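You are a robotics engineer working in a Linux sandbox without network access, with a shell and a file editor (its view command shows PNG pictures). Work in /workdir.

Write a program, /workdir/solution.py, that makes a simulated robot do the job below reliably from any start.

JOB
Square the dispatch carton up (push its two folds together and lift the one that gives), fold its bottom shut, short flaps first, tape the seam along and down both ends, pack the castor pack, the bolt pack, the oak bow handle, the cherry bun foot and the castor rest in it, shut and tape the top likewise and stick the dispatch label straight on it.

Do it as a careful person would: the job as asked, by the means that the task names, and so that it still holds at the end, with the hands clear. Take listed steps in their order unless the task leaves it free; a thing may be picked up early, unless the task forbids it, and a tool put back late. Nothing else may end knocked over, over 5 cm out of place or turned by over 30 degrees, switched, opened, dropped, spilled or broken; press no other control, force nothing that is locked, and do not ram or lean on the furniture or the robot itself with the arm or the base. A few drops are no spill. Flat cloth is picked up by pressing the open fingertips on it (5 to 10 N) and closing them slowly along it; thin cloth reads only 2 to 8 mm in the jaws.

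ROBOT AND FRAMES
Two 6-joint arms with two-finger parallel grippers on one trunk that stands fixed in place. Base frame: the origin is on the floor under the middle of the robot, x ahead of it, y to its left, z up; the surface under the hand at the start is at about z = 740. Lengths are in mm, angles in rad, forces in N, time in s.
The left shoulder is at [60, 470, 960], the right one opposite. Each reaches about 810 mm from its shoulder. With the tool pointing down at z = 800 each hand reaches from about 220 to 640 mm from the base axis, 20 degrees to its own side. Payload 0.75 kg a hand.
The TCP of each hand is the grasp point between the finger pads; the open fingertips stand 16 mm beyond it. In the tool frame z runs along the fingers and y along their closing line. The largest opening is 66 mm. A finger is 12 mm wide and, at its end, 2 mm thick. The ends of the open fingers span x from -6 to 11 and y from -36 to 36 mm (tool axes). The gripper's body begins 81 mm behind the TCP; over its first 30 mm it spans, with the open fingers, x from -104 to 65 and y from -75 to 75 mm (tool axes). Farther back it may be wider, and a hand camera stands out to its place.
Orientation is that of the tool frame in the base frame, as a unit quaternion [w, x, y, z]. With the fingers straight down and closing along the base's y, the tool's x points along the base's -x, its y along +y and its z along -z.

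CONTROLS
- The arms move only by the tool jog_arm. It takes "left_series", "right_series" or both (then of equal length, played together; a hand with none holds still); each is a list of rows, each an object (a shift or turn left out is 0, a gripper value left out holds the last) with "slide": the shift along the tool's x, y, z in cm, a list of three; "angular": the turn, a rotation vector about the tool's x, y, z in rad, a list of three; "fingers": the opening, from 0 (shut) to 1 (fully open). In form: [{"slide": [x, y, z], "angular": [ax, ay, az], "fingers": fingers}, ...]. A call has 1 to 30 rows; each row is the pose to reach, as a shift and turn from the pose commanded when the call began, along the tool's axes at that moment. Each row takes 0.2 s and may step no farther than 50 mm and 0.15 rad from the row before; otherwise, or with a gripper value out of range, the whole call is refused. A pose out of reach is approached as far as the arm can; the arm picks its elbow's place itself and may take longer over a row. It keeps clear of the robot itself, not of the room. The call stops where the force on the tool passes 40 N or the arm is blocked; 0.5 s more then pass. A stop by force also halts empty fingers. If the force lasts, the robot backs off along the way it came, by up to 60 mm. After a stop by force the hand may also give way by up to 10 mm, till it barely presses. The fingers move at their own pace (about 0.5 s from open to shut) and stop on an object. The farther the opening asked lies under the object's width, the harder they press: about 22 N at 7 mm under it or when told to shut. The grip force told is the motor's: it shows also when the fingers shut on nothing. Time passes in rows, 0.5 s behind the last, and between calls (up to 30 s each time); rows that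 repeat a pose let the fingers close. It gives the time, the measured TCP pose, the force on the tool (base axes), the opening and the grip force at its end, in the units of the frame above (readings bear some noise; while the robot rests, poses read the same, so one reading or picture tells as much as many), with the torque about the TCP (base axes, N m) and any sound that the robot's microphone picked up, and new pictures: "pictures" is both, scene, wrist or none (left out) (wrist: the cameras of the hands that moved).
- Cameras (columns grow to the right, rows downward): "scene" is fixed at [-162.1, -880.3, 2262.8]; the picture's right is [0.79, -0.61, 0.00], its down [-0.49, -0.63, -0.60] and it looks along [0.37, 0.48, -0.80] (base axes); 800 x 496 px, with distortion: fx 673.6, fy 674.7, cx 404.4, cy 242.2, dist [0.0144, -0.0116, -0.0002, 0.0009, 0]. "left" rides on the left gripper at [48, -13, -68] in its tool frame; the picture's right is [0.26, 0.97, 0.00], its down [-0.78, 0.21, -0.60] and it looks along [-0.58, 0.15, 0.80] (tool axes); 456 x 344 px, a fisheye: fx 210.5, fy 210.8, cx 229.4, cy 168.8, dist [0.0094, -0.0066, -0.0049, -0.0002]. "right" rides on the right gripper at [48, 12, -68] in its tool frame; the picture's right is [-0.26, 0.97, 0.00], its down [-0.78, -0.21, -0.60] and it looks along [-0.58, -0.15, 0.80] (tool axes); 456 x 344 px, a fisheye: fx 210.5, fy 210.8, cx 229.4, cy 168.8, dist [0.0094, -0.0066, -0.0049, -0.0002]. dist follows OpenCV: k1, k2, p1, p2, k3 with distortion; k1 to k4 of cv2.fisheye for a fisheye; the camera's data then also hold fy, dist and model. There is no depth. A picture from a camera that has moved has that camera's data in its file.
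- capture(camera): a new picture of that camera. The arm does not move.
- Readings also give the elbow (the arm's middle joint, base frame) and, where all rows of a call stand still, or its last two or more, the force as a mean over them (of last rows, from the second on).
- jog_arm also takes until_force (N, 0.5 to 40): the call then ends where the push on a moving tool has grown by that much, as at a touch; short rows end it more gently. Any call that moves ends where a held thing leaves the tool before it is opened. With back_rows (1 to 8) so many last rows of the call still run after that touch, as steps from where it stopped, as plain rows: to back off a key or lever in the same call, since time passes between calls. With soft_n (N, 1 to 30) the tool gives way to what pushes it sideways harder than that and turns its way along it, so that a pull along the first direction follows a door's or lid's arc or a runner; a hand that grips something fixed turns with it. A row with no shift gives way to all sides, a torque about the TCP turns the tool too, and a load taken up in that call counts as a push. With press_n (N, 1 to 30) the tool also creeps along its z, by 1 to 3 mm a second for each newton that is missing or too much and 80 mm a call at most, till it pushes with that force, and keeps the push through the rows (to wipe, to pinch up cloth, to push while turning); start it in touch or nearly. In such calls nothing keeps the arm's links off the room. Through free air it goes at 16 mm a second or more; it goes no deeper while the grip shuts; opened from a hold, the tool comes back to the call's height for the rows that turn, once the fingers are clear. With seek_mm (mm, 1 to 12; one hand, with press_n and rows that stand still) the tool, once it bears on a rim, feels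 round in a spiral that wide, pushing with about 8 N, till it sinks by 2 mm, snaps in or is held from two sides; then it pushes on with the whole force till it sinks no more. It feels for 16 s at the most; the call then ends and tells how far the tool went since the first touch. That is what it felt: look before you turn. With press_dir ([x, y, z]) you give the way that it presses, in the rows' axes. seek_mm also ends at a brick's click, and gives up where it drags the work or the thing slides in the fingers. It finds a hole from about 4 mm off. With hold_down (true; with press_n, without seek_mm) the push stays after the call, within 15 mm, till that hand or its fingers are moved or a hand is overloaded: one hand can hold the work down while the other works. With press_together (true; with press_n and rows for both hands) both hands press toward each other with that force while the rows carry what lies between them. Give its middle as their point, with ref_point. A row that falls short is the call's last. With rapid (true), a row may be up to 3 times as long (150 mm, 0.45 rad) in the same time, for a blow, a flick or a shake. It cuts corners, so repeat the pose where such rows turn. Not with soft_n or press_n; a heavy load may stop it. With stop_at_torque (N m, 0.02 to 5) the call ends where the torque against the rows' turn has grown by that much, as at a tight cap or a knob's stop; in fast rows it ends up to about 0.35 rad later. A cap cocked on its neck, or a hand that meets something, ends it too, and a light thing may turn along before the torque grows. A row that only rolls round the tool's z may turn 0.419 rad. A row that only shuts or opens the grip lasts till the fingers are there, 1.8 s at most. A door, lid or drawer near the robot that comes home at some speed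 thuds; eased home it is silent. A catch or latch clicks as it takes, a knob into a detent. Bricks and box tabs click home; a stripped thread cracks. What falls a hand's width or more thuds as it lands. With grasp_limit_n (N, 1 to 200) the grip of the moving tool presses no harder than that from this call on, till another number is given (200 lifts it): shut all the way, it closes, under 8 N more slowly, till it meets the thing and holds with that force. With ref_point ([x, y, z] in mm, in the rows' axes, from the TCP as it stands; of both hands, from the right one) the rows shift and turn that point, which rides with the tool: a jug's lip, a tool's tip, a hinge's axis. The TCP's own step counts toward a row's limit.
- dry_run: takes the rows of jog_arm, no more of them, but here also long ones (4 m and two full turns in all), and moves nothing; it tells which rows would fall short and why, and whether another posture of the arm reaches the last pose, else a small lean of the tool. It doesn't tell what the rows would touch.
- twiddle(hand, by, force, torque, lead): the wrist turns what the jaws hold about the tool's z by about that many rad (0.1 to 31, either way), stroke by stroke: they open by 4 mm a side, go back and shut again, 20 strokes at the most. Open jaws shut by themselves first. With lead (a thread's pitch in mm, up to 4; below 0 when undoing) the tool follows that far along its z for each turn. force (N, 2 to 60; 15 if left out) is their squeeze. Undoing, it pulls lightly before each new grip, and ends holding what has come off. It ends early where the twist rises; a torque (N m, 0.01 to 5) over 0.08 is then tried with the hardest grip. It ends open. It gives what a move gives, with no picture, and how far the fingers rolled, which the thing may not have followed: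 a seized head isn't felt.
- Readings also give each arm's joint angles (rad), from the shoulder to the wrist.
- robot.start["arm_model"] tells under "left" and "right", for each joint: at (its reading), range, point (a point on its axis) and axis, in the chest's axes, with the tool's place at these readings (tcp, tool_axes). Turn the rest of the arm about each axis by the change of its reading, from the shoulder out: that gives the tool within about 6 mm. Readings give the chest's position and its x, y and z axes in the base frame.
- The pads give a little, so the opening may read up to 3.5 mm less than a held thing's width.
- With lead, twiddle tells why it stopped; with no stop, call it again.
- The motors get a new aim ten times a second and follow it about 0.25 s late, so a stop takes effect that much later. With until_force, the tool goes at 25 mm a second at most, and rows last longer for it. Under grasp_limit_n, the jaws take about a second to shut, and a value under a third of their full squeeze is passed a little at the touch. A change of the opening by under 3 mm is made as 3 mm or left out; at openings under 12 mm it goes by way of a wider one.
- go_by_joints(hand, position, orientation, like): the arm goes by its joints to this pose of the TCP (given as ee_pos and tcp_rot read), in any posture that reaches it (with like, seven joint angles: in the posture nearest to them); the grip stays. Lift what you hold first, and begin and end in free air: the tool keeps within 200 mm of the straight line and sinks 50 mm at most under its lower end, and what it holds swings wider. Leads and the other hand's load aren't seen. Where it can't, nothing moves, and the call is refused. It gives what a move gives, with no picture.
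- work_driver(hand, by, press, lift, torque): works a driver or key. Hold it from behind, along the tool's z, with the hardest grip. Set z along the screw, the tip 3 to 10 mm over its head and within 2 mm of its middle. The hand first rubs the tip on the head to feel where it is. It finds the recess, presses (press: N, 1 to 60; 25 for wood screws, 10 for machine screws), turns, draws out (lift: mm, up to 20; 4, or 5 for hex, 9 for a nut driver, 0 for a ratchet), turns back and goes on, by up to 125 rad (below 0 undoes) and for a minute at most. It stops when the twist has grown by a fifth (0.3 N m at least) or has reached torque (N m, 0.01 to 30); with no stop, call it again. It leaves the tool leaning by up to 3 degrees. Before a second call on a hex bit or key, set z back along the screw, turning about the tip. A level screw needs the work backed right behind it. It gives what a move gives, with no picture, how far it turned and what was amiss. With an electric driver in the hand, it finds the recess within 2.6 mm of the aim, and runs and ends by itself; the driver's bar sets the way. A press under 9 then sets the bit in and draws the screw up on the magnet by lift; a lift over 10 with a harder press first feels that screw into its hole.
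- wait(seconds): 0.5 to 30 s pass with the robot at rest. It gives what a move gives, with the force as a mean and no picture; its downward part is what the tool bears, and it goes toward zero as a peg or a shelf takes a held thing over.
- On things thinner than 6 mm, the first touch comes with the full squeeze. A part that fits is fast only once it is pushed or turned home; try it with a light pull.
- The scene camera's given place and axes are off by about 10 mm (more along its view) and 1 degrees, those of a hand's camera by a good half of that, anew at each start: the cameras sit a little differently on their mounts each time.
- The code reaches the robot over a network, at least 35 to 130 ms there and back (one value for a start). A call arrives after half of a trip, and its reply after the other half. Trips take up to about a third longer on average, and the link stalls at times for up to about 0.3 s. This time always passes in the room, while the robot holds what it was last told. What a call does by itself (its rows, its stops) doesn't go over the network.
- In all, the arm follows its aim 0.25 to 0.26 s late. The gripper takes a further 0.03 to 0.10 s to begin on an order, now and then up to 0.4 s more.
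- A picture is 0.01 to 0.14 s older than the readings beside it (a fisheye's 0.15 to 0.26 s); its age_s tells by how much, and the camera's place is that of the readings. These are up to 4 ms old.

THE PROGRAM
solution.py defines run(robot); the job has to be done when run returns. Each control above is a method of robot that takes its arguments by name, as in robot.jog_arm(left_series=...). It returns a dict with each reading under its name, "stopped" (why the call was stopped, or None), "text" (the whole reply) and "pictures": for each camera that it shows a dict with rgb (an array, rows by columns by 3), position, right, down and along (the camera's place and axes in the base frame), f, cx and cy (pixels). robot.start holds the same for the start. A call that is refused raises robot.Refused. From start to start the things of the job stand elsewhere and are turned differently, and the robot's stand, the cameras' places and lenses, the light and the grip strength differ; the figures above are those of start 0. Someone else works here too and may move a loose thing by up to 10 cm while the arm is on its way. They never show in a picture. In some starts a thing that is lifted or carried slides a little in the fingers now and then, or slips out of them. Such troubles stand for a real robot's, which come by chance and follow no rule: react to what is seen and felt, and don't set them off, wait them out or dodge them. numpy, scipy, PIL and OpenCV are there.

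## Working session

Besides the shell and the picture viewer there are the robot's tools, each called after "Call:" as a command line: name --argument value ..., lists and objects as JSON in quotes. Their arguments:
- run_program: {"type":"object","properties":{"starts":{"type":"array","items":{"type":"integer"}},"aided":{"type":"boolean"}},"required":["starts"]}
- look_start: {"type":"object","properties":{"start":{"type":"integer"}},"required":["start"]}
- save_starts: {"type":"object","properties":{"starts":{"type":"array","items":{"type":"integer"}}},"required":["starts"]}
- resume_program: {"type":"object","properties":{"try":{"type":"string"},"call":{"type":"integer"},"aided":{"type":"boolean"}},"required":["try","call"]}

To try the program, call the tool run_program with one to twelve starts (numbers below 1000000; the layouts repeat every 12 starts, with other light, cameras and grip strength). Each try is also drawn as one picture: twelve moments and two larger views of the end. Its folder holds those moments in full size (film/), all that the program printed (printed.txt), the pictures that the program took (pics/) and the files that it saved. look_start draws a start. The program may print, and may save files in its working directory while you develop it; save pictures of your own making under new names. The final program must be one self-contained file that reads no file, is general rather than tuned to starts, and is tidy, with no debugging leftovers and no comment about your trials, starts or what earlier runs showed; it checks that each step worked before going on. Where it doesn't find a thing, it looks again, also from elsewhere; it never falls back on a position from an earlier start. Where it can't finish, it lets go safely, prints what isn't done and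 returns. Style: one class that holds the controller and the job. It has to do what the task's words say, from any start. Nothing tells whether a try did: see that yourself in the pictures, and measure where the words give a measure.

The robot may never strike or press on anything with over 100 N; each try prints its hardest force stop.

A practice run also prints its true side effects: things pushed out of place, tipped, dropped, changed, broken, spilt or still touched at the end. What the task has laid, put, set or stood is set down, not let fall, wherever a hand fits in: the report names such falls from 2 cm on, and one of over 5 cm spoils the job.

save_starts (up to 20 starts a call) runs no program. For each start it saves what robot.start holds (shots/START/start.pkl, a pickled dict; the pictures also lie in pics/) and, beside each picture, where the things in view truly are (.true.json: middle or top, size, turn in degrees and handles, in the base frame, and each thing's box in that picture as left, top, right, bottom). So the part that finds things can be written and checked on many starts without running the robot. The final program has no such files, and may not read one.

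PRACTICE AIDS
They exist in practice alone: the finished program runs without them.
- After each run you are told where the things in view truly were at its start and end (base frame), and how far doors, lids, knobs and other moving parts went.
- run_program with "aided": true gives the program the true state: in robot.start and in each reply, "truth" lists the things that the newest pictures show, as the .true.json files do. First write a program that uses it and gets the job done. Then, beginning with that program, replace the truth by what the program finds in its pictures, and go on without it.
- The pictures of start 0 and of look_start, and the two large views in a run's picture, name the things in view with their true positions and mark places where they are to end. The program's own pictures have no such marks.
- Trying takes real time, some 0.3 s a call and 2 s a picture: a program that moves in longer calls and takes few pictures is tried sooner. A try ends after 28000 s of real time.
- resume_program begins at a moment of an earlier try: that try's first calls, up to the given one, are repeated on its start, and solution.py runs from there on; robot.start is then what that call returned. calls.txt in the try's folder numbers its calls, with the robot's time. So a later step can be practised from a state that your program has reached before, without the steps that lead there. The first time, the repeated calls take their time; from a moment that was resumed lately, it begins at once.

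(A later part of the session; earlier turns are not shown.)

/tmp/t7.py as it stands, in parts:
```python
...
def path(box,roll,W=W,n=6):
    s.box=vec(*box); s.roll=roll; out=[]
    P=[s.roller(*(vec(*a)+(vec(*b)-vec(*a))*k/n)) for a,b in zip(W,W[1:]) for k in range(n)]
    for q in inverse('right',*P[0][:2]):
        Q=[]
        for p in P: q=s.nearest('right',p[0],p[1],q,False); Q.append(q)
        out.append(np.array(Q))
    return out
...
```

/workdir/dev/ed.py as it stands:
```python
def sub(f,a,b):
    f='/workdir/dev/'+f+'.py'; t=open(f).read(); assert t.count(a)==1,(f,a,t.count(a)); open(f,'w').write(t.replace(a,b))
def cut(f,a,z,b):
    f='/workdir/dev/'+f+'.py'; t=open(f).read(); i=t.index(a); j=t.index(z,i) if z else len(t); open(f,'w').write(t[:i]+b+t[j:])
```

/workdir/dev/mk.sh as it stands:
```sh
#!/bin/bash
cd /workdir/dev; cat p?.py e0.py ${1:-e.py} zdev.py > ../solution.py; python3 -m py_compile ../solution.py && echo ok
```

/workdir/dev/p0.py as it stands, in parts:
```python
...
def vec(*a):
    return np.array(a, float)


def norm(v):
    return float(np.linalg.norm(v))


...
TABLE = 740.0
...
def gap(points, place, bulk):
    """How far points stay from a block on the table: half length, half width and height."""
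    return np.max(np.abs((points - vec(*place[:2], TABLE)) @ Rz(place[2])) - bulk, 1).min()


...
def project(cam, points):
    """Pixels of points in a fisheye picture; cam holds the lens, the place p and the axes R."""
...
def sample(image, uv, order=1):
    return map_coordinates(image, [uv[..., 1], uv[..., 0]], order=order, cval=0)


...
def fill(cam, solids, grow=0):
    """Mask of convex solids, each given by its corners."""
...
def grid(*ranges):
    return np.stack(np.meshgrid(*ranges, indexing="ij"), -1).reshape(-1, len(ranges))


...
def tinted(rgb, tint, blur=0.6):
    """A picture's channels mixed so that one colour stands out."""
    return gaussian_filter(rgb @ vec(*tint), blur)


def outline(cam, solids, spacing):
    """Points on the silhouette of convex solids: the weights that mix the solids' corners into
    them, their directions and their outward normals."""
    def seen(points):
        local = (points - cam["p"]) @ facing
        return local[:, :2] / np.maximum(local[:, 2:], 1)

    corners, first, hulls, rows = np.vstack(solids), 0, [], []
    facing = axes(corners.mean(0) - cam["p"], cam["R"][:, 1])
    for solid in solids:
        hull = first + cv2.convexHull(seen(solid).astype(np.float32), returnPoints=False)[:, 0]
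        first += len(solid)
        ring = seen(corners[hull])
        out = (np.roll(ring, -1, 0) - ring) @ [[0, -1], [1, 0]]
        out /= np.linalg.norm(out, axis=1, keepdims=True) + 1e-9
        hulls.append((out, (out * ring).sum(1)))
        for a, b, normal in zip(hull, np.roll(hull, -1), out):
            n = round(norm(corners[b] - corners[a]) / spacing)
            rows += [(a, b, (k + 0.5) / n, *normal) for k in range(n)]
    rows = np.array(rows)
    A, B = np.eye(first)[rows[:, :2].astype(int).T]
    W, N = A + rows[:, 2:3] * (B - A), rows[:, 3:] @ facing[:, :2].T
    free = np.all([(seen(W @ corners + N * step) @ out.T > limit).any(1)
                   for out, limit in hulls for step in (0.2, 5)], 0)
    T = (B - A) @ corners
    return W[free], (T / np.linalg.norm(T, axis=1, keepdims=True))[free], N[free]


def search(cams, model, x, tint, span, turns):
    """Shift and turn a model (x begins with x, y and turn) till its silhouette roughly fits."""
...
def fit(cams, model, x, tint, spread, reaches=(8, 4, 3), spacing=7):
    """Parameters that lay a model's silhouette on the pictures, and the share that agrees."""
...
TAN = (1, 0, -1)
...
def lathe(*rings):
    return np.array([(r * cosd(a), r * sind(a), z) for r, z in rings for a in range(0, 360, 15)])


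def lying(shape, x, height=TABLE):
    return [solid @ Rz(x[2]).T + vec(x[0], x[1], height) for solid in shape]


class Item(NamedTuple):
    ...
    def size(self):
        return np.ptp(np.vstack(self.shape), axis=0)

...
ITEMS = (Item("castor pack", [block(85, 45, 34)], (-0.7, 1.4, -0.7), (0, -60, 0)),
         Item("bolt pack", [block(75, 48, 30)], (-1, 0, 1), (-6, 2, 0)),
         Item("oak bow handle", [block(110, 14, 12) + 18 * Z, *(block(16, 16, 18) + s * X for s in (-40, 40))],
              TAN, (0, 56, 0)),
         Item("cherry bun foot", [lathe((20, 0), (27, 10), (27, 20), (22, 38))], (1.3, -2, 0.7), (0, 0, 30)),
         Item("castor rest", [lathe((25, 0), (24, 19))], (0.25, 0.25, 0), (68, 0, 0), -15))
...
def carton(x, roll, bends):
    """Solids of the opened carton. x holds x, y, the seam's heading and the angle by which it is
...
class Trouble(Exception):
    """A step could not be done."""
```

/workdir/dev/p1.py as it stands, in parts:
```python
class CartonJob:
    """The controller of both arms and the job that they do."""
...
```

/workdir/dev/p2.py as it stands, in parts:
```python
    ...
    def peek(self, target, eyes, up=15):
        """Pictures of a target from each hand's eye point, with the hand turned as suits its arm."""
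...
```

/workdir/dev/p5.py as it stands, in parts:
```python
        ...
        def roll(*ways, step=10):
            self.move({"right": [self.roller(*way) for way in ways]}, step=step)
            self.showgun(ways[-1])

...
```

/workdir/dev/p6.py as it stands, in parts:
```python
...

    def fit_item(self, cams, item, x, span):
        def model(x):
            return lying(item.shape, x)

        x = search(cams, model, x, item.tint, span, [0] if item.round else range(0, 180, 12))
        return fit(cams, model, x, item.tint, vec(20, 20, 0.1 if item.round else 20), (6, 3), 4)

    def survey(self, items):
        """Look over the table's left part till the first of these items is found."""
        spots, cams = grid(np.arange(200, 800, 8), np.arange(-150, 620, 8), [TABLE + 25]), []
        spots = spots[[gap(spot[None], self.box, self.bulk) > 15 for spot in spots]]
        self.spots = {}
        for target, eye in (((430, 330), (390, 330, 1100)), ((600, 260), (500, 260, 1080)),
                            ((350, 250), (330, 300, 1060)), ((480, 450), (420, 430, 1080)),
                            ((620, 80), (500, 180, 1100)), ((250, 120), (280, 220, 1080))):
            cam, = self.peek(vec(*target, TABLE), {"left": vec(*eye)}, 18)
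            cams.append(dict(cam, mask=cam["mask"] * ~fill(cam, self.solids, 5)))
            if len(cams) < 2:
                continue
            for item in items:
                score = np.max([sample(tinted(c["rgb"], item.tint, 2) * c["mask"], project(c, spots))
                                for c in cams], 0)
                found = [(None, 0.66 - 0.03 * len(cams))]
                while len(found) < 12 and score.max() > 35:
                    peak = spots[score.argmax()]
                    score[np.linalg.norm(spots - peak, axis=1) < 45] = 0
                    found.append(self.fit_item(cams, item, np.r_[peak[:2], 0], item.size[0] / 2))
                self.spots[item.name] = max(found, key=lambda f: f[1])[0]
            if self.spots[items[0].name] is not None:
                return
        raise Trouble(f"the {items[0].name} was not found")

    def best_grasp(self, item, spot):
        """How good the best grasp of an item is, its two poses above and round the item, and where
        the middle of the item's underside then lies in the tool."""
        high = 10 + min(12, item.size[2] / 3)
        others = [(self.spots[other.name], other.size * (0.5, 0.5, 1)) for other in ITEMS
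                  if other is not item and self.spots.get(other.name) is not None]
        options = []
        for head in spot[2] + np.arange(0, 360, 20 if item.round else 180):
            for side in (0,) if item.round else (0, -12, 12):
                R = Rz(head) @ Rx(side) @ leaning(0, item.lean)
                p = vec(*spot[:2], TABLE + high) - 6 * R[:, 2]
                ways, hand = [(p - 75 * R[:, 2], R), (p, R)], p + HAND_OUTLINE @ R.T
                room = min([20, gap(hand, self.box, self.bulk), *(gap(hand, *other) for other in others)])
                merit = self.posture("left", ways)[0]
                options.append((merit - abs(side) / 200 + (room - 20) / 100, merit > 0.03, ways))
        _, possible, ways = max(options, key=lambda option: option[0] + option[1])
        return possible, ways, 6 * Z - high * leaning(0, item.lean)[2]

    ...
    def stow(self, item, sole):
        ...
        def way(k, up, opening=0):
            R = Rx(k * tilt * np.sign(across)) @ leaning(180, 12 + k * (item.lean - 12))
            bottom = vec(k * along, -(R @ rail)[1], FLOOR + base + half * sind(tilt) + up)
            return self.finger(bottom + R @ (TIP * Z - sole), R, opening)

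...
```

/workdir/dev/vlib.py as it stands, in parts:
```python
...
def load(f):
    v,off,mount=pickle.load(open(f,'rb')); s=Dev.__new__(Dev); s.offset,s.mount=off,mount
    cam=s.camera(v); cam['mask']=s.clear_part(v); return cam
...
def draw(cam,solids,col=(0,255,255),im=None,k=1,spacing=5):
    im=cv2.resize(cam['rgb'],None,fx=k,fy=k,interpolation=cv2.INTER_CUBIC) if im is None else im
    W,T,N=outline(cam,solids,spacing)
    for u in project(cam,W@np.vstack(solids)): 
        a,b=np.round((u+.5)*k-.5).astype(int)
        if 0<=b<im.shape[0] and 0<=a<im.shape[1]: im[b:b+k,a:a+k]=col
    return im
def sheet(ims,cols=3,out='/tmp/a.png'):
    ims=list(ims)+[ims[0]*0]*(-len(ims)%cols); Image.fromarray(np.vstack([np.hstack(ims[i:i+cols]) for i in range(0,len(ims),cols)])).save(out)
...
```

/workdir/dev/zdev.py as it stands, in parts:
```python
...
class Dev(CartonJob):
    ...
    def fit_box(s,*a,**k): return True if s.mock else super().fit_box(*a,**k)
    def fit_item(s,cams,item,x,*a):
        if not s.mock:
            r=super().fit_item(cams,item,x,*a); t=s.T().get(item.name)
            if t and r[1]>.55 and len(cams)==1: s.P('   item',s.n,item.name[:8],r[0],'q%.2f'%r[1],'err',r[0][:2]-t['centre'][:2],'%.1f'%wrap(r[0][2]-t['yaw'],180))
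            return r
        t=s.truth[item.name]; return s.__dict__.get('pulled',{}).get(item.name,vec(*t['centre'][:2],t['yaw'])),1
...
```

```bash
cd /workdir; for k in 13 15 17 19; do echo "== $k"; dev/lg runs/072_start$k | grep -v "^ *fit.*q0.[7-9]" | cut -c1-170; done
```

```text
== 13
cal [425.8 24.8 17 ] [-0.1 -0 0.2 0 -0 -0.4] [0.7 -0.3 0.8 -0.9 -2.6 1.2]
 find tape gun [456.8 -356.4 3.1] 0.9931506849315068
 roll -2.803804084795904 -366.4721688607278
 MOVED 27 carton [424.0, 24.0, 742.0] [428.0, 47.0, 742.0]
 flat [427.8 45.4 -1 1.6] 0.9604651162790697
 roll 109.05323262218666 -369.9438607303513
 hover [-10.9 -0.6 -1.3 2.9] 0.4911971830985916
 table [129.9 0.5] [-301.7 -0.5]
[39] lift t=64.6 C[430, 51, 742] y-92 t0 a=15.9 
 [129.4 0.5] [-278.1 49.1]
[40] 40 t=66.4 C[426, 50, 742] y-94 t0 a=43.2 
 [123.2 0.7] [-245.6 117.3]
[44] hook55 t=74.6 C[428, 49, 742] y-93 t0 a=57.2 
[47] 90 t=79.9 C[423, -75, 744] y-94 t1 a=93.9 
[49] 133 t=85.3 C[423, -74, 742] y-94 t0 a=134.6 
[54] square_up t=107.4 C[419, -77, 742] y-93 t0 a=93.2 
[65] tumble t=135.5 C[300, -11, 876] y-90 t90 
[68] 140 t=153.4 C[297, -13, 876] y-90 t90 lbo=148 rbo=148 
[69] fold_short_flaps t=156.6 C[297, -12, 876] y-90 t90 lbo=89 rbo=88 
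[83] shift t=184.1 C[361, -144, 876] y-46 t90 a=92.1 lbo=89 rbo=88 
[92] flat t=197.1 C[355, -150, 876] y-47 t90 a=90.6 bat=2 fbo=2 
[99] flat t=206.9 C[353, -151, 876] y-46 t90 a=90.4 ft=5 
[101] fold_long_flaps t=212.7 C[357, -148, 876] y-47 t90 a=90.7 babo=53 bat=2 fbo=51 lbo=89 rbo=88 
 find tape gun [455.8 -356.1 2.8] 1.0
 near [456.2 -356.3 3.3] 0.9811320754716981
 in hand [-2.5 -2.9 54.3 0.6] 0.8888888888888888
111 measured g57 tw-1.6 true [-368 52 45] model [-370 53 39] F [0.4 -0.3 -5.3]
 in hand [-5.2 -10.7 58 -0.8] 0.8073394495412844
118 measured g55 tw-1.7 true [-186 3 15] model [-199 -1 5] F [2.8 1.9 -4.6]
119 (-160, -56, -35) g56 tw-1.2 true [-151 2 -57] model [-161 -0 -60] F [-2.4 -3 -5.8]
120 (-135, -52, -35, (8, 1)) g56 tw6.7 true [-136 -2 -64] model [-129 -4 -49] F [-8.4 -1.2 -4.5]
 >> 121 heard: rip, rip
121 (-124, 16, -5, (2, -1)) g57 tw0.0 true [-107 5 13] model [-113 -2 16] F [-1.5 -2.7 -2.6]
 >> 122 heard: rip, rip
122 (-65, 13, 20, (2, -14)) g57 tw1.2 true [-67 3 12] model [-67 -2 14] F [-2.6 1 12.4]
 >> 125 heard: rip, rip, rip
125 (100, 13, 35, (2, -11)) g58 tw1.9 true [105 6 12] model [107 0 12] F [-1.7 2.7 4.5]
126 (136, -8, 62, (-1, -3)) g58 tw-0.1 true [140 9 -11] model [139 1 -12] F [0.9 -0.5 -3.5]
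 >> 127 heard: rip
127 (135, -50, 62, (-9, -2)) g58 tw-4.5 true [135 5 -60] model [126 -1 -50] F [7 0.9 -1.9]
 >> 128 heard: snap
128 (136, -55, 36, (-6, -1)) g58 tw-5.7 true [143 4 -61] model [125 -4 -52] F [7.9 -1.6 -1.8]
129 (185, 30, 35) g58 tw-3.6 true [194 4 28] model [181 -2 36] F [-3.9 3.3 -6 ]
[139] seal t=293.1 C[357, -150, 876] y-47 t90 a=90.8 
[148] shift t=310.8 C[305, -11, 876] y-91 t90 a=90.8 
[158] tumble t=332.9 C[389, -11, 915] y-90 t180 a=90.8 
[168] tumble t=357.2 C[478, -14, 792] y-90 t90 a=90.8 
 item 174 castor p [606.1 328 137.2] q0.99 err [1.1 1 ] 0.2
184 castor pack pc [3, -60, 24] y1 t0
 item 186 bolt pac [490.7 248.8 21.6] q0.83 err [-2.3 0.8] 0.6
196 bolt pack pc [4, -62, 24] y0 t0 | pb [-5, -1, 21] y1 t3
 item 198 oak bow [442.5 411.8 50 ] q0.89 err [0.5 -1.2] 0.0
208 oak bow handle pc [3, -62, 24] y-0 t0 | pb [-7, -4, 21] y0 t3 | ho [-3, 47, 15] y6 t90
 item 210 cherry b [311.4 374.2 0 ] q1.00 err [1.4 -0.8] 11.0
220 cherry bun foot pc [3, -62, 24] y0 t0 | pb [-7, -4, 21] y0 t3 | ho [-3, 47, 15] y6 t90 | fc [2, -5, 54] y-50 t3
Traceback run:1641 exp:1542 g:1636 pack:1421 pick:1372 fit_item:1569 fit_item:1288 search:283 outline:267 IndexError('too many indices for array: array is 1-dimensional, 
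real 746 s, sim 474 s
== 15
cal [492.2 15.3 -21.2] [1.3 0.5 -0.4 -3.3 -0.9 -2 ] [1 -0 0.3 -2.9 -1 -0.4]
 find tape gun [523.5 -383.1 5.5] 0.9869281045751634
 roll 228.48377830218175 -303.2256463187737
 hover [-8.2 1.3 -0.3 2 ] 0.5360655737704918
 table [127.9 -1.4] [-301.9 0.6]
[34] lift t=53.9 C[494, 21, 743] y-112 t1 a=15.4 
 [128.1 -1 ] [-281.2 47.1]
[35] 40 t=55.7 C[492, 20, 744] y-113 t1 a=43.3 
 [122.8 -1 ] [-248.7 118.6]
[39] hook55 t=64.0 C[493, 19, 742] y-112 t0 a=57.1 
[42] 90 t=68.8 C[458, -69, 743] y-113 t1 a=94.1 
[44] 133 t=73.8 C[458, -69, 742] y-113 t0 a=135 
[49] square_up t=95.3 C[451, -71, 742] y-113 t0 a=93.5 
[60] tumble t=124.7 C[301, -9, 876] y-86 t90 a=85 
[63] 140 t=142.7 C[298, -12, 876] y-87 t90 a=87.4 lbo=148 rbo=148 
[64] fold_short_flaps t=145.7 C[298, -12, 876] y-87 t90 a=87.7 lbo=94 rbo=94 
[78] shift t=173.7 C[363, -141, 876] y-44 t90 a=90.9 lbo=89 rbo=89 
[87] flat t=186.8 C[359, -145, 876] y-43 t90 a=90.2 fbo=3 
[94] flat t=196.7 C[358, -146, 876] y-43 t90 a=90.1 ft=4 lbo=91 rbo=91 
[96] fold_long_flaps t=202.8 C[359, -144, 876] y-44 t90 a=90.2 babo=53 bat=2 fbo=51 lbo=89 rbo=89 
 find tape gun [524.2 -382.3 5.5] 0.9578947368421052
 near [523.7 -382.1 5.2] 0.9371069182389937
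 in hand [-4 -8.4 56.9 1 ] 0.8376068376068376
106 measured g57 tw-0.1 true [-428 33 42] model [-426 36 36] F [-0.2 -0.3 -5.4]
 in hand [-4.5 -6.8 54.9 0.3] 0.6915887850467289
113 measured g56 tw-0.5 true [-191 2 11] model [-199 -0 5] F [4.5 3.6 -5.2]
114 (-160, -56, -35) g56 tw-0.4 true [-154 6 -56] model [-161 -1 -60] F [-3.4 -3.7 -5.1]
115 (-135, -52, -35, (8, 1)) g56 tw5.1 true [-134 3 -57] model [-129 -4 -48] F [-8.1 -2.7 -5.5]
 >> 116 heard: rip, rip
116 (-124, 16, -5, (2, -1)) g56 tw0.2 true [-108 4 14] model [-113 -3 15] F [-1.9 -3.5 -2.3]
 >> 117 heard: rip, rip
117 (-65, 13, 20, (2, -14)) g57 tw0.9 true [-58 7 12] model [-59 -1 15] F [-1.2 -1.2 8.7]
 >> 120 heard: rip, rip, rip
120 (100, 13, 35, (2, -11)) g57 tw2.5 true [101 7 12] model [106 -0 12] F [-2 1.1 4.9]
121 (136, -8, 62, (-1, -3)) g57 tw0.3 true [137 9 -13] model [138 1 -11] F [1 1 -2.4]
 >> 122 heard: rip
122 (135, -50, 62, (-9, -2)) g56 tw-6.8 true [136 4 -67] model [122 -1 -49] F [5.4 0 -2.1]
123 (136, -55, 36, (-6, -1)) g56 tw-6.5 true [144 1 -61] model [125 -3 -50] F [7.4 -2.8 -1.1]
 >> 124 heard: snap
124 (185, 30, 35) g57 tw-7.0 true [204 6 22] model [183 -1 34] F [-4 3.5 -5.8]
[134] seal t=281.2 C[360, -146, 876] y-43 t90 a=90.1 
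[143] shift t=299.1 C[305, -13, 876] y-89 t90 a=90.1 
[153] tumble t=321.2 C[393, -10, 915] y-89 t180 a=90.1 
[163] tumble t=345.8 C[478, -8, 792] y-89 t90 a=90.1 
179 castor pack pc [11, -58, 23] y-3 t3
 item 181 bolt pac [472 290.1 46.9] q0.77 err [3 -0.9] -0.1
191 bolt pack pc [10, -62, 23] y0 t3 | pb [-8, 1, 21] y-1 t3
 item 193 oak bow [538.6 408.9 168.9] q0.90 err [5.6 -0.1] -0.1
203 oak bow handle pc [11, -62, 23] y-0 t3 | pb [-8, 0, 21] y-0 t3 | ho [3, 58, 22] y-0 t0
 item 205 cherry b [374.8 218.9 0 ] q1.00 err [2.8 -1.1] -85.0
215 cherry bun foot pc [11, -62, 23] y0 t3 | pb [-8, 0, 21] y0 t3 | ho [3, 58, 22] y0 t0 | fc [0, 1, 54] y25 t3
Traceback run:1641 exp:1542 g:1636 pack:1421 pick:1372 fit_item:1569 fit_item:1288 search:283 outline:267 IndexError('too many indices for array: array is 1-dimensional, 
real 713 s, sim 462 s
== 17
cal [442.5 52.2 -2.1] [-0.2 0.2 0.1 1 0.3 0.9] [1.1 -0.4 1.1 -2.2 -1.5 -1.3]
 find tape gun [471.3 -337.5 4 ] 0.993103448275862
 roll 114.59593357814892 -354.6117964638509
 hover [-7.7 2 0.2 1 ] 0.49817518248175185
 table [129 -1.2] [-301 -0]
[34] lift t=51.8 C[448, 61, 742] y-93 t0 a=15.6 
 [128.7 -1.2] [-276.5 49.1]
[35] 40 t=53.5 C[445, 59, 742] y-95 t0 a=42.6 
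 [122.8 -1.2] [-245.5 116.8]
[39] hook55 t=61.6 C[448, 60, 742] y-93 t0 a=53.3 
[42] 90 t=66.6 C[444, -68, 744] y-95 t1 a=91.5 
[44] 133 t=71.8 C[433, -89, 742] y-93 t0 a=135 
[49] square_up t=93.7 C[431, -98, 742] y-92 t0 a=93.5 
[60] tumble t=121.1 C[302, -9, 876] y-87 t90 a=86.7 
[63] 140 t=138.8 C[300, -9, 876] y-88 t90 a=87.6 lbo=148 rbo=148 
[64] fold_short_flaps t=141.8 C[300, -9, 876] y-88 t90 a=87.7 lbo=95 rbo=96 
[78] shift t=168.9 C[366, -139, 876] y-46 t90 a=91.9 lbo=89 rbo=88 
[87] flat t=181.7 C[362, -143, 876] y-46 t90 a=91.4 fbo=2 
[94] flat t=191.0 C[360, -145, 876] y-46 t90 a=91.3 ft=6 
[96] fold_long_flaps t=196.9 C[362, -142, 876] y-46 t90 a=92.1 babo=53 fbo=51 lbo=89 rbo=89 
 find tape gun [470.7 -336.1 3.9] 0.9936708860759493
 near [470.1 -336.4 4.5] 0.7916666666666666
 in hand [-2.5 -7.4 57 1.6] 0.8846153846153846
106 measured g56 tw-0.5 true [-380 47 43] model [-379 51 38] F [0.1 -0.9 -5.4]
 in hand [-3.1 -9.8 52.3 0.3] 0.8475336322869955
113 measured g51 tw-1.0 true [-190 -18 14] model [-201 0 4] F [2.8 3.1 -5.4]
114 (-160, -56, -35) g51 tw-0.8 true [-151 -3 -53] model [-159 -1 -57] F [-4.1 -2.9 -4.6]
115 (-135, -52, -35, (8, 1)) g52 tw6.6 true [-135 -3 -58] model [-127 -4 -46] F [-9.7 -2.7 -4.4]
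 >> 116 heard: rip, rip
116 (-124, 16, -5, (2, -1)) g53 tw0.3 true [-105 1 13] model [-112 -1 15] F [-1.7 -3.6 -3.2]
 >> 117 heard: rip, rip
117 (-65, 13, 20, (2, -14)) g53 tw1.7 true [-64 3 12] model [-64 0 14] F [-1 0.8 10.9]
 >> 120 heard: rip, rip, rip
120 (100, 13, 35, (2, -11)) g54 tw2.8 true [105 7 12] model [109 1 12] F [-1.7 1.7 5 ]
121 (136, -8, 62, (-1, -3)) g54 tw-0.3 true [141 10 -17] model [138 2 -12] F [-0.6 0.8 -4.2]
 >> 122 heard: rip
122 (135, -50, 62, (-9, -2)) g54 tw-5.2 true [138 8 -64] model [125 -1 -49] F [6.6 -0.1 -3.4]
 >> 123 heard: snap
123 (136, -55, 36, (-6, -1)) g51 tw-5.9 true [145 -5 -62] model [125 -4 -50] F [7.5 -3.5 -0.9]
124 (185, 30, 35) g51 tw-3.5 true [197 1 25] model [184 1 34] F [-2.9 3.8 -6.3]
[134] seal t=277.5 C[362, -145, 876] y-46 t90 a=92.1 
[143] shift t=294.1 C[306, -13, 876] y-90 t90 a=92.1 
[153] tumble t=316.0 C[391, -11, 915] y-90 t180 a=92.1 
[163] tumble t=340.1 C[478, -10, 792] y-88 t90 a=92.1 
 item 171 castor p [352.2 225.3 23.5] q0.69 err [0.2 -1.7] 0.5
181 castor pack pc [-3, -58, 24] y1 t0
 item 183 bolt pac [568.3 260.4 14.4] q0.85 err [-2.7 -2.6] -0.6
193 bolt pack pc [-2, -62, 24] y0 t0 | pb [-7, 0, 21] y1 t3
 item 195 oak bow [513.6 414.3 144.2] q0.89 err [-1.4 -0.7] 0.2
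205 oak bow handle pc [-3, -63, 24] y0 t0 | pb [-9, -4, 21] y-2 t3 | ho [1, 56, 22] y-1 t0
 item 207 cherry b [642.7 375.8 0 ] q0.96 err [-2.3 -1.2] 87.0
217 cherry bun foot pc [-3, -63, 24] y-0 t0 | pb [-9, -4, 21] y-2 t3 | ho [1, 56, 22] y-1 t0 | fc [3, -2, 54] y-68 t3
Traceback run:1641 exp:1542 g:1636 pack:1420 survey:1314 Trouble('the castor rest was not found')
real 747 s, sim 471 s
== 19
cal [387.3 62.5 1 ] [0.7 0.1 -0.3 -1.6 -0.4 1.5] [2.2 -0.1 0.5 -5.9 -2 -1.8]
 find tape gun [354.2 -334.4 -8.2] 0.991304347826087
 roll 38.340960286136635 -382.498659577494
 flat [390.4 68.3 -6.3 1.7] 0.9666666666666667
 roll 83.88544477273612 -380.78028168584996
 hover [-7.4 2.4 0.2 3.5] 0.6459854014598541
 table [129.8 1.8] [-301.5 0.8]
[39] lift t=62.9 a=15.3 
 [128.8 2.1] [-281.3 46.9]
[40] 40 t=64.7 a=42.4 
 [123.2 2.1] [-249.2 117.5]
[44] hook55 t=73.0 a=56.6 
[47] 90 t=78.2 a=92.6 
[49] 133 t=83.2 a=135 
[54] square_up t=105.2 C[370, -68, 742] y-98 t0 a=93.5 
[65] tumble t=133.4 C[306, -8, 876] y-89 t90 a=88.7 
[68] 140 t=151.2 C[301, -11, 876] y-89 t90 a=88.5 lbo=148 rbo=148 
[69] fold_short_flaps t=154.2 C[302, -11, 876] y-89 t90 a=88.5 lbo=89 rbo=89 
[83] shift t=182.1 C[360, -140, 876] y-44 t90 a=87.7 lbo=89 rbo=88 
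[92] flat t=195.1 C[354, -147, 876] y-45 t90 a=87.7 fbo=3 
[99] flat t=205.0 C[356, -148, 876] y-45 t90 a=87.7 bat=2 
[101] fold_long_flaps t=210.7 C[357, -147, 876] y-45 t90 a=87.8 babo=53 bat=2 fbo=51 lbo=89 rbo=89 
 find tape gun [354.2 -334.2 -8.1] 1.0
 near [352.3 -334.3 -7.8] 0.8544303797468354
 in hand [-2.2 -8.9 55.8 -0.6] 0.6853146853146853
111 measured g55 tw-1.1 true [-309 165 39] model [-310 167 39] F [-0.3 -0.3 -5.2]
 in hand [-2.4 -15.5 60.9 -1.4] 0.577922077922078
118 measured g54 tw-0.4 true [-195 1 5] model [-201 0 4] F [2.9 2.4 -5 ]
119 (-160, -56, -35) g55 tw-0.1 true [-158 -7 -59] model [-159 0 -58] F [-3.7 -2.8 -5.8]
120 (-135, -52, -35, (8, 1)) g55 tw3.5 true [-134 -11 -57] model [-128 -3 -49] F [-8.6 -0.1 -3.3]
 >> 121 heard: rip, rip
121 (-124, 16, -5, (2, -1)) g56 tw0.3 true [-114 -6 14] model [-114 -3 17] F [-2.2 -2.9 -2.1]
 >> 122 heard: rip, rip
122 (-65, 13, 20, (2, -14)) g57 tw0.9 true [-67 -1 14] model [-61 -0 15] F [-1.6 -0.6 9.3]
 >> 125 heard: rip, rip, rip
125 (100, 13, 35, (2, -11)) g58 tw5.5 true [90 6 13] model [109 3 6] F [-1.7 2.1 2.5]
126 (136, -8, 62, (-1, -3)) g59 tw0.1 true [136 7 -12] model [142 1 -13] F [1.1 -1 -2.7]
 >> 127 heard: rip
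127 (135, -50, 62, (-9, -2)) g62 tw-8.8 true [136 16 -68] model [122 -1 -49] F [5.9 0.3 -1.8]
128 (136, -55, 36, (-6, -1)) g63 tw-8.9 true [146 15 -62] model [126 -4 -50] F [8.2 -3 -1.1]
 >> 129 heard: snap
129 (185, 30, 35) g60 tw-3.6 true [188 10 28] model [183 -1 36] F [-3.6 3 -4.6]
[139] seal t=288.5 C[357, -150, 876] y-45 t90 a=87.9 
[148] shift t=305.5 C[305, -7, 876] y-90 t90 a=87.9 
[158] tumble t=327.8 C[390, -8, 915] y-90 t180 a=87.9 
[168] tumble t=351.8 C[482, -6, 792] y-90 t90 a=87.9 
 item 174 castor p [468.7 355.3 162.6] q0.85 err [4.7 -1.7] -0.4
184 castor pack pc [6, -53, 24] y-2 t0
 item 186 bolt pac [362.1 285.6 117.6] q0.99 err [3.1 -3.4] -0.4
196 bolt pack pc [6, -62, 24] y1 t0 | pb [-5, 6, 21] y1 t3
 item 198 oak bow [303.9 413.6 9.2] q0.89 err [5.9 0.6] 0.2
208 oak bow handle pc [5, -62, 24] y0 t0 | pb [-4, 5, 21] y-1 t3 | ho [6, 62, 22] y-3 t0
 item 210 cherry b [489.3 241.3 -0 ] q1.00 err [0.3 -2.7] -10.0
Traceback run:1641 exp:1542 g:1636 pack:1422 stow:1403 swing:638 Trouble('the left hand cannot reach [410 -18 984]')
real 705 s, sim 444 s
```

```bash
cd /workdir && python3 - <<'E'
import sys; sys.path.insert(0,'/workdir/dev')
from ed import *
cut('p0','''        for a, b, normal in zip(hull, np.roll(hull, -1), out):''','''    rows = np.array(rows)''','''        ahead = spacing / 2
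        for a, b, normal in zip(hull, np.roll(hull, -1), out):
            length = norm(corners[b] - corners[a])
            marks = np.arange(ahead, length, spacing)
            rows += [(a, b, mark / length, *normal) for mark in marks]
            ahead += len(marks) * spacing - length
''')
sub('p6','12 + k * (item.lean - 12))','24 + k * (item.lean - 24))')
E
sh dev/mk.sh; ls runs/072_start17/views | tail -22 | tr '\n' ' '; cat > /tmp/t.py <<'E'
import sys; sys.path.insert(0,'/workdir/dev')
from vlib import *
ims=[]; it=ITEMS[4]; s=Dev.__new__(Dev)
for n in (219,221,223,225,227,229):
    c=load(f'runs/072_start17/views/{n}_l.pkl'); x,q=CartonJob.fit_item(s,[c],it,vec(380,316,0),25); print(n,x,q, sample(tinted(c['rgb'],it.tint,2),project(c,vec(375,312,760)[None])))
    ims.append(draw(c,lying(it.shape,x),k=1))
sheet(ims,3)
E
python3 /tmp/t.py
```

```text
ok
143_r.pkl 152_l.pkl 153_r.pkl 162_l.pkl 163_r.pkl 165_l.pkl 167_l.pkl 169_l.pkl 171_l.pkl 176_r.pkl 183_l.pkl 188_r.pkl 195_l.pkl 200_r.pkl 207_l.pkl 212_r.pkl 219_l.pkl 221_l.pkl 223_l.pkl 225_l.pkl 227_l.pkl 229_l.pkl 219 [367.2 322.7  -0. ] 0.3958333333333333 [101.4]
221 [400.8 341.    0. ] 0.0 [0.]
223 [371.7 311.    0. ] 0.7083333333333334 [103.4]
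225 [374.4 307.8  -0. ] 0.7083333333333334 [122.3]
227 [355. 291.   0.] 0.0 [0.]
229 [367.8 312.5  -0. ] 0.5625 [0.]
```

View /tmp/a.png

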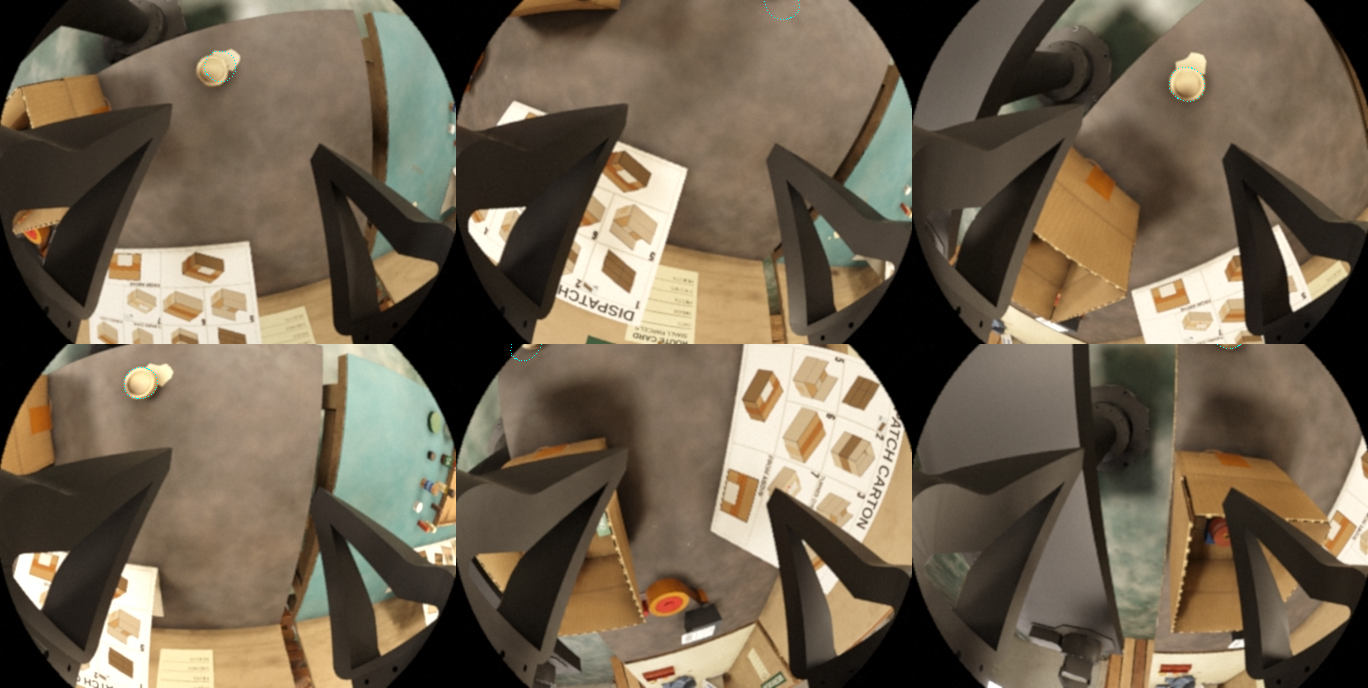

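```bash
cd /workdir && python3 - <<'E'
import sys; sys.path.insert(0,'/workdir/dev')
from ed import *
cut('p6','    def fit_item(','    def best_grasp','''    def fit_item(self, cams, item, x, span):
        def model(x):
            return lying(item.shape, x)

        middle = vec(*x[:2], TABLE + item.size[2] / 2)
        cams = [cam for cam in cams if sample(cam["mask"], project(cam, middle[None]))[0] > 0.5] or cams
        x = search(cams, model, x, item.tint, span, [0] if item.round else range(0, 180, 12))
        x, share = fit(cams, model, x, item.tint, vec(20, 20, 0.1 if item.round else 20), (6, 3), 4)
        return x, share - 0.2 / len(cams) ** 2

    def spot_item(self, cams, item):
        """The place on the table that looks most like an item, and how well it fits."""
        spots = grid(np.arange(200, 800, 8), np.arange(-150, 620, 8), [TABLE + 25])
        spots = spots[[gap(spot[None], self.box, self.bulk) > 15 for spot in spots]]
        score = np.max([sample(tinted(cam["rgb"], item.tint, 2) * cam["mask"], project(cam, spots)) for cam in cams], 0)
        found = [(None, 0)]
        while len(found) < 14 and score.max() > 35:
            peak = spots[score.argmax()]
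            score[np.linalg.norm(spots - peak, axis=1) < 45] = 0
            found.append(self.fit_item(cams, item, np.r_[peak[:2], 0], item.size[0] / 2))
        self.cands = sorted(found, key=lambda f: -f[1])[:3]
        return max(found, key=lambda f: f[1])

    def survey(self, items):
        """Look over the table's left part till the first of these items is found."""
        cams = []
        for target, eye in (((430, 330), (390, 330, 1100)), ((600, 260), (500, 260, 1080)),
                            ((350, 250), (330, 300, 1060)), ((480, 450), (420, 430, 1080)),
                            ((620, 80), (500, 180, 1100)), ((250, 120), (280, 220, 1080))):
            cam, = self.peek(vec(*target, TABLE), {"left": vec(*eye)}, 18)
            cams.append(dict(cam, mask=cam["mask"] * ~fill(cam, self.solids, 5)))
            if len(cams) < 2:
                continue
            for item in items:
                spot, share = self.spot_item(cams, item)
                self.spots[item.name] = spot if share > 0.62 - 0.03 * len(cams) else None
            if self.spots[items[0].name] is not None:
                return
        raise Trouble(f"the {items[0].name} was not found")

''')
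E
sh dev/mk.sh; cat > dev/tsurvey.py <<'E'
"""tsurvey.py RUN n n n : survey on recorded views"""
import sys; sys.path.insert(0,'/workdir/dev')
from vlib import *
run=sys.argv[1]; cams=[load(f'{run}/views/{int(n):03d}_l.pkl') for n in sys.argv[2:]]
sn=pickle.load(open(f'{run}/snaps/{int(sys.argv[2])-1}.pkl','rb'))[1]
s=CartonJob.__new__(CartonJob); s.__dict__.update({k:sn[k] for k in('box','roll','rack','bends')})
cams=[dict(c,mask=c['mask']*~fill(c,s.solids,5)) for c in cams]
T={k:v for c in cams for k,v in c['truth'].items()}; T={**sn['truth'],**T}
for it in ITEMS:
    t=time.time(); s.spot_item(cams,it); print(f'{it.name[:11]:11}',*[f"{q:.2f}@{norm(x[:2]-T[it.name]['centre'][:2]):.0f}" for x,q in s.cands if x is not None],'%.1fs'%(time.time()-t),end=' | ')
print()
E
python3 dev/tsurvey.py runs/072_start17 165 167; python3 dev/tsurvey.py runs/072_start17 165 167 169;python3 dev/tsurvey.py runs/072_start13 170 172; python3 dev/tsurvey.py runs/072_start15 165 167;python3 dev/tsurvey.py runs/072_start19 170 172
```

```text
ok
castor pack 0.64@7 0.62@7 2.4s | bolt pack   0.95@3 0.95@3 0.95@3 2.4s | oak bow han 0.92@6 0.91@6 0.40@521 3.0s | cherry bun  0.94@5 0.25@246 0.13@477 2.2s | castor rest 0.40@537 0.40@537 0.40@379 2.5s | 
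castor pack 0.78@5 0.64@3 0.62@3 2.5s | bolt pack   0.95@3 0.95@3 0.95@3 2.5s | oak bow han 0.87@6 0.86@6 0.57@519 3.5s | cherry bun  0.94@5 0.86@5 0.27@248 2.4s | castor rest 0.47@533 0.46@534 0.40@379 2.5s | 
castor pack 0.90@2 0.90@2 2.3s | bolt pack   0.94@2 0.94@2 2.4s | oak bow han 0.85@4 0.85@4 0.44@504 3.0s | cherry bun  0.80@3 0.12@554 2.1s | castor rest 0.80@3 0.49@553 0.47@552 2.6s | 
castor pack 0.91@3 0.91@3 2.5s | bolt pack   0.94@4 0.94@4 2.5s | oak bow han 0.89@5 0.74@6 0.49@633 3.0s | cherry bun  0.77@3 0.36@569 2.2s | castor rest 0.49@4 0.47@598 0.43@437 2.4s | 
castor pack 0.93@5 0.91@5 2.4s | bolt pack   0.80@4 2.2s | oak bow han 0.78@5 0.77@5 0.40@631 2.9s | cherry bun  0.95@4 2.1s | castor rest 0.24@350 0.22@205 0.22@329 2.3s | 
```

```bash
cd /workdir && cat > /tmp/t.py <<'E'
import sys; sys.path.insert(0,'/workdir/dev')
from vlib import *
ims=[]; it=ITEMS[4]; s=CartonJob.__new__(CartonJob)
for r,n in ((15,165),(15,167),(19,170),(19,172),(17,165),(17,169),(13,170),(13,222),(15,217),(17,223)):
    c=load(f'runs/072_start{r}/views/{n}_l.pkl'); t=c['truth'].get(it.name)
    if not t: print('none',r,n); continue
    x,q=s.fit_item([c],it,vec(*t['centre'][:2],0),25); print(r,n,x[:2]-t['centre'][:2],q+.2)
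    u=project(c,vec(*t['centre'])).astype(int); im=draw(c,lying(it.shape,x),k=3,spacing=6); im=np.pad(im,((150,150),(150,150),(0,0)))
    ims.append(im[u[1]*3+30:u[1]*3+270,u[0]*3+30:u[0]*3+270])
sheet(ims,5)
E
python3 /tmp/t.py
```

```text
15 165 [ 2.5 -2.9] 0.6875
15 167 [-25. -25.] 0.0
19 170 [ 6.8 -6. ] 0.75
19 172 [ 3.6 -3.8] 1.0
17 165 [-3.2 -3.7] 0.75
17 169 [-4.6 -1. ] 0.7083333333333333
13 170 [-0.5 -3.4] 1.0
13 222 [-0.3 -2.2] 1.0
15 217 [ 2.8 -2.1] 0.6875
17 223 [-3.3 -1. ] 0.7083333333333333Traceback (most recent call last):
  File "/tmp/t.py", line 10, in <module>
    sheet(ims,5)
    ~~~~~^^^^^^^
  File "/workdir/dev/vlib.py", line 25, in sheet
    ims=list(ims)+[ims[0]*0]*(-len(ims)%cols); Image.fromarray(np.vstack([np.hstack(ims[i:i+cols]) for i in range(0,len(ims),cols)])).save(out)
                                                                          ~~~~~~~~~^^^^^^^^^^^^^^^
    return _nx.concatenate(arrs, 1, dtype=dtype, casting=casting)
           ~~~~~~~~~~~~~~~^^^^^^^^^^^^^^^^^^^^^^^^^^^^^^^^^^^^^^^
ValueError: all the input array dimensions except for the concatenation axis must match exactly, but along dimension 0, the array at index 0 has size 240 and the array at index 1 has size 0
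```

```bash
cd /workdir && python3 - <<'E'
import sys; sys.path.insert(0,'/workdir/dev')
from ed import *
sub('p6','''        score = np.max([sample(tinted(cam["rgb"], item.tint, 2) * cam["mask"], project(cam, spots)) for cam in cams], 0)
        found = [(None, 0)]
        while len(found) < 14 and score.max() > 35:''','''        ring, score = lathe((item.size[0] / 2 + 14, 0))[::2], 0
        for cam in cams:
            image = tinted(cam["rgb"], item.tint, 2)
            around = np.percentile(sample(image, project(cam, spots[:, None] + ring)), 65, axis=1)
            score = np.maximum(score, sample(image * cam["mask"], project(cam, spots)) - np.maximum(around, 0))
        found = [(None, 0)]
        while len(found) < 9 and score.max() > 22:''')
sub('p6','share - 0.2 / len(cams) ** 2','share - 0.1 / len(cams) ** 2')
E
sh dev/mk.sh;python3 dev/tsurvey.py runs/072_start17 165 167; python3 dev/tsurvey.py runs/072_start17 165 167 169;python3 dev/tsurvey.py runs/072_start13 170 172; python3 dev/tsurvey.py runs/072_start15 165 167;python3 dev/tsurvey.py runs/072_start19 170 172
```

```text
ok
castor pack 0.74@7 0.72@7 2.3s | bolt pack   0.97@3 0.97@3 0.97@3 2.4s | oak bow han 0.94@6 0.94@6 0.41@377 2.8s | cherry bun  0.97@5 0.96@5 0.27@246 2.3s | castor rest 0.65@5 0.49@117 0.45@116 2.4s | 
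castor pack 0.81@5 0.74@3 0.72@3 2.5s | bolt pack   0.97@3 0.97@3 0.97@3 2.5s | oak bow han 0.87@6 0.85@6 0.60@519 3.0s | cherry bun  0.96@5 0.96@5 0.29@248 2.3s | castor rest 0.71@5 0.56@116 0.54@116 2.4s | 
castor pack 0.92@2 0.92@2 2.4s | bolt pack   0.96@2 0.96@2 2.3s | oak bow han 0.88@4 0.88@4 0.54@659 2.7s | cherry bun  0.90@3 0.14@554 0.10@703 2.3s | castor rest 0.90@3 0.61@133 0.53@103 2.3s | 
castor pack 0.94@3 0.94@3 2.3s | bolt pack   0.97@4 0.97@4 0.90@3 2.3s | oak bow han 0.92@5 0.84@6 0.53@487 2.4s | cherry bun  0.87@3 0.45@567 0.42@467 2.2s | castor rest 0.59@4 0.43@274 0.38@141 2.2s | 
castor pack 0.95@5 0.94@5 2.3s | bolt pack   0.90@4 2.2s | oak bow han 0.88@5 0.87@5 0.37@288 2.7s | cherry bun  0.97@4 2.1s | castor rest 0.92@5 0.54@138 0.32@329 2.3s | 
```

```bash
cd /workdir && cat > dev/moves.py <<'E'
"""moves.py RUN.. : jumps of loose things between sightings"""
import sys,pickle,numpy as np
for run in sys.argv[1:]:
    r=pickle.load(open(run+'/rec.pkl','rb')); last={}
    for i,x in enumerate(r):
        for t in x.get('truth') or []:
            n=t['name']
            if 'carton' in n: continue
            c=np.array(t['centre'])
            if n in last and np.linalg.norm(c-last[n][1])>8 and max(c[2],last[n][1][2])<(820 if 'label' in n else 775) and not(abs(c[0]-400)<90 and abs(c[1])<120):
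                d=min(np.linalg.norm(np.array(y[h+'_ee_pos'])-last[n][1]) for y in r[last[n][0]:i+1] for h in('left','right') if h+'_ee_pos' in y)
                print(run[-8:],n,last[n][0]+1,'-',i+1,last[n][1],c,'hand %.0f'%d)
            last[n]=i,c
E
python3 dev/moves.py runs/072_start*
```

```text
_start17 castor pack 28 - 29 [416. 231. 757.] [352. 226. 757.] hand 14
_start19 bolt pack 33 - 34 [363. 249. 755.] [359. 289. 755.] hand 20
```

```bash
cd /workdir && cat > /tmp/t.py <<'E'
import sys,re; sys.path.insert(0,'/workdir/dev')
from vlib import *
def match(cams,box,rack,roll,bends):
    model=lambda x:carton(x,roll,bends)
    x=search(cams,model,np.r_[box,rack],TAN,30,np.linspace(-8,8,5)); x=search(cams,model,x,TAN,18,(-2,0,2))
    return fit(cams,model,x,TAN,vec(30,30,10,.1 if bends[0,1]>80 else 10))[1]
for st in sys.argv[1:]:
    run=f'runs/072_start{st}'; ns=[int(m) for m in re.findall(r'fit (\d+)',open(run+'/log.txt').read())]; prev=None; o=[]
    for n in ns:
        import os
        fs=[f for f in (f'{run}/views/{n-1:03d}_l.pkl',f'{run}/views/{n:03d}_l.pkl',f'{run}/views/{n:03d}_r.pkl') if os.path.exists(f)]
        k=max(k for k in range(n) if os.path.exists(f'{run}/snaps/{k}.pkl')); sn=pickle.load(open(f'{run}/snaps/{k}.pkl','rb'))[1]
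        state=sn['roll'],sn['bends']
        if prev and (prev[0]!=state[0] or (prev[1]!=state[1]).any()):
            cams=[load(f) for f in fs]
            o.append(f"{n} r{state[0]} {state[1][0].astype(int).tolist()}: {match(cams,sn['box'],sn['rack'],*state):.2f} vs {match(cams,sn['box'],sn['rack'],*prev):.2f}")
        prev=state
    print(st,' | '.join(o))
E
for k in 13 15 17 19; do python3 /tmp/t.py $k & done; wait; nproc
```

```text
13 65 r180 [0, 0]: 0.77 vs 0.36 | 72 r180 [89, 0]: 0.85 vs 0.89 | 113 r180 [89, 52]: 0.93 vs 0.52 | 139 r180 [90, 90]: 0.82 vs 0.61 | 158 r270 [90, 90]: 0.82 vs 0.69 | 168 r0 [90, 90]: 0.85 vs 0.67
19 65 r180 [0, 0]: 0.78 vs 0.29 | 72 r180 [89, 0]: 0.85 vs 0.88 | 113 r180 [89, 52]: 0.96 vs 0.56 | 139 r180 [90, 90]: 0.81 vs 0.57 | 158 r270 [90, 90]: 0.85 vs 0.73 | 168 r0 [90, 90]: 0.82 vs 0.65
15 60 r180 [0, 0]: 0.93 vs 0.28 | 67 r180 [89, 0]: 0.83 vs 0.86 | 108 r180 [89, 52]: 0.96 vs 0.56 | 134 r180 [90, 90]: 0.87 vs 0.64 | 153 r270 [90, 90]: 0.85 vs 0.66 | 163 r0 [90, 90]: 0.94 vs 0.71
17 60 r180 [0, 0]: 0.94 vs 0.31 | 67 r180 [89, 0]: 0.83 vs 0.93 | 108 r180 [89, 52]: 0.96 vs 0.52 | 134 r180 [90, 90]: 0.84 vs 0.62 | 153 r270 [90, 90]: 0.78 vs 0.63 | 163 r0 [90, 90]: 0.85 vs 0.66
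2
```

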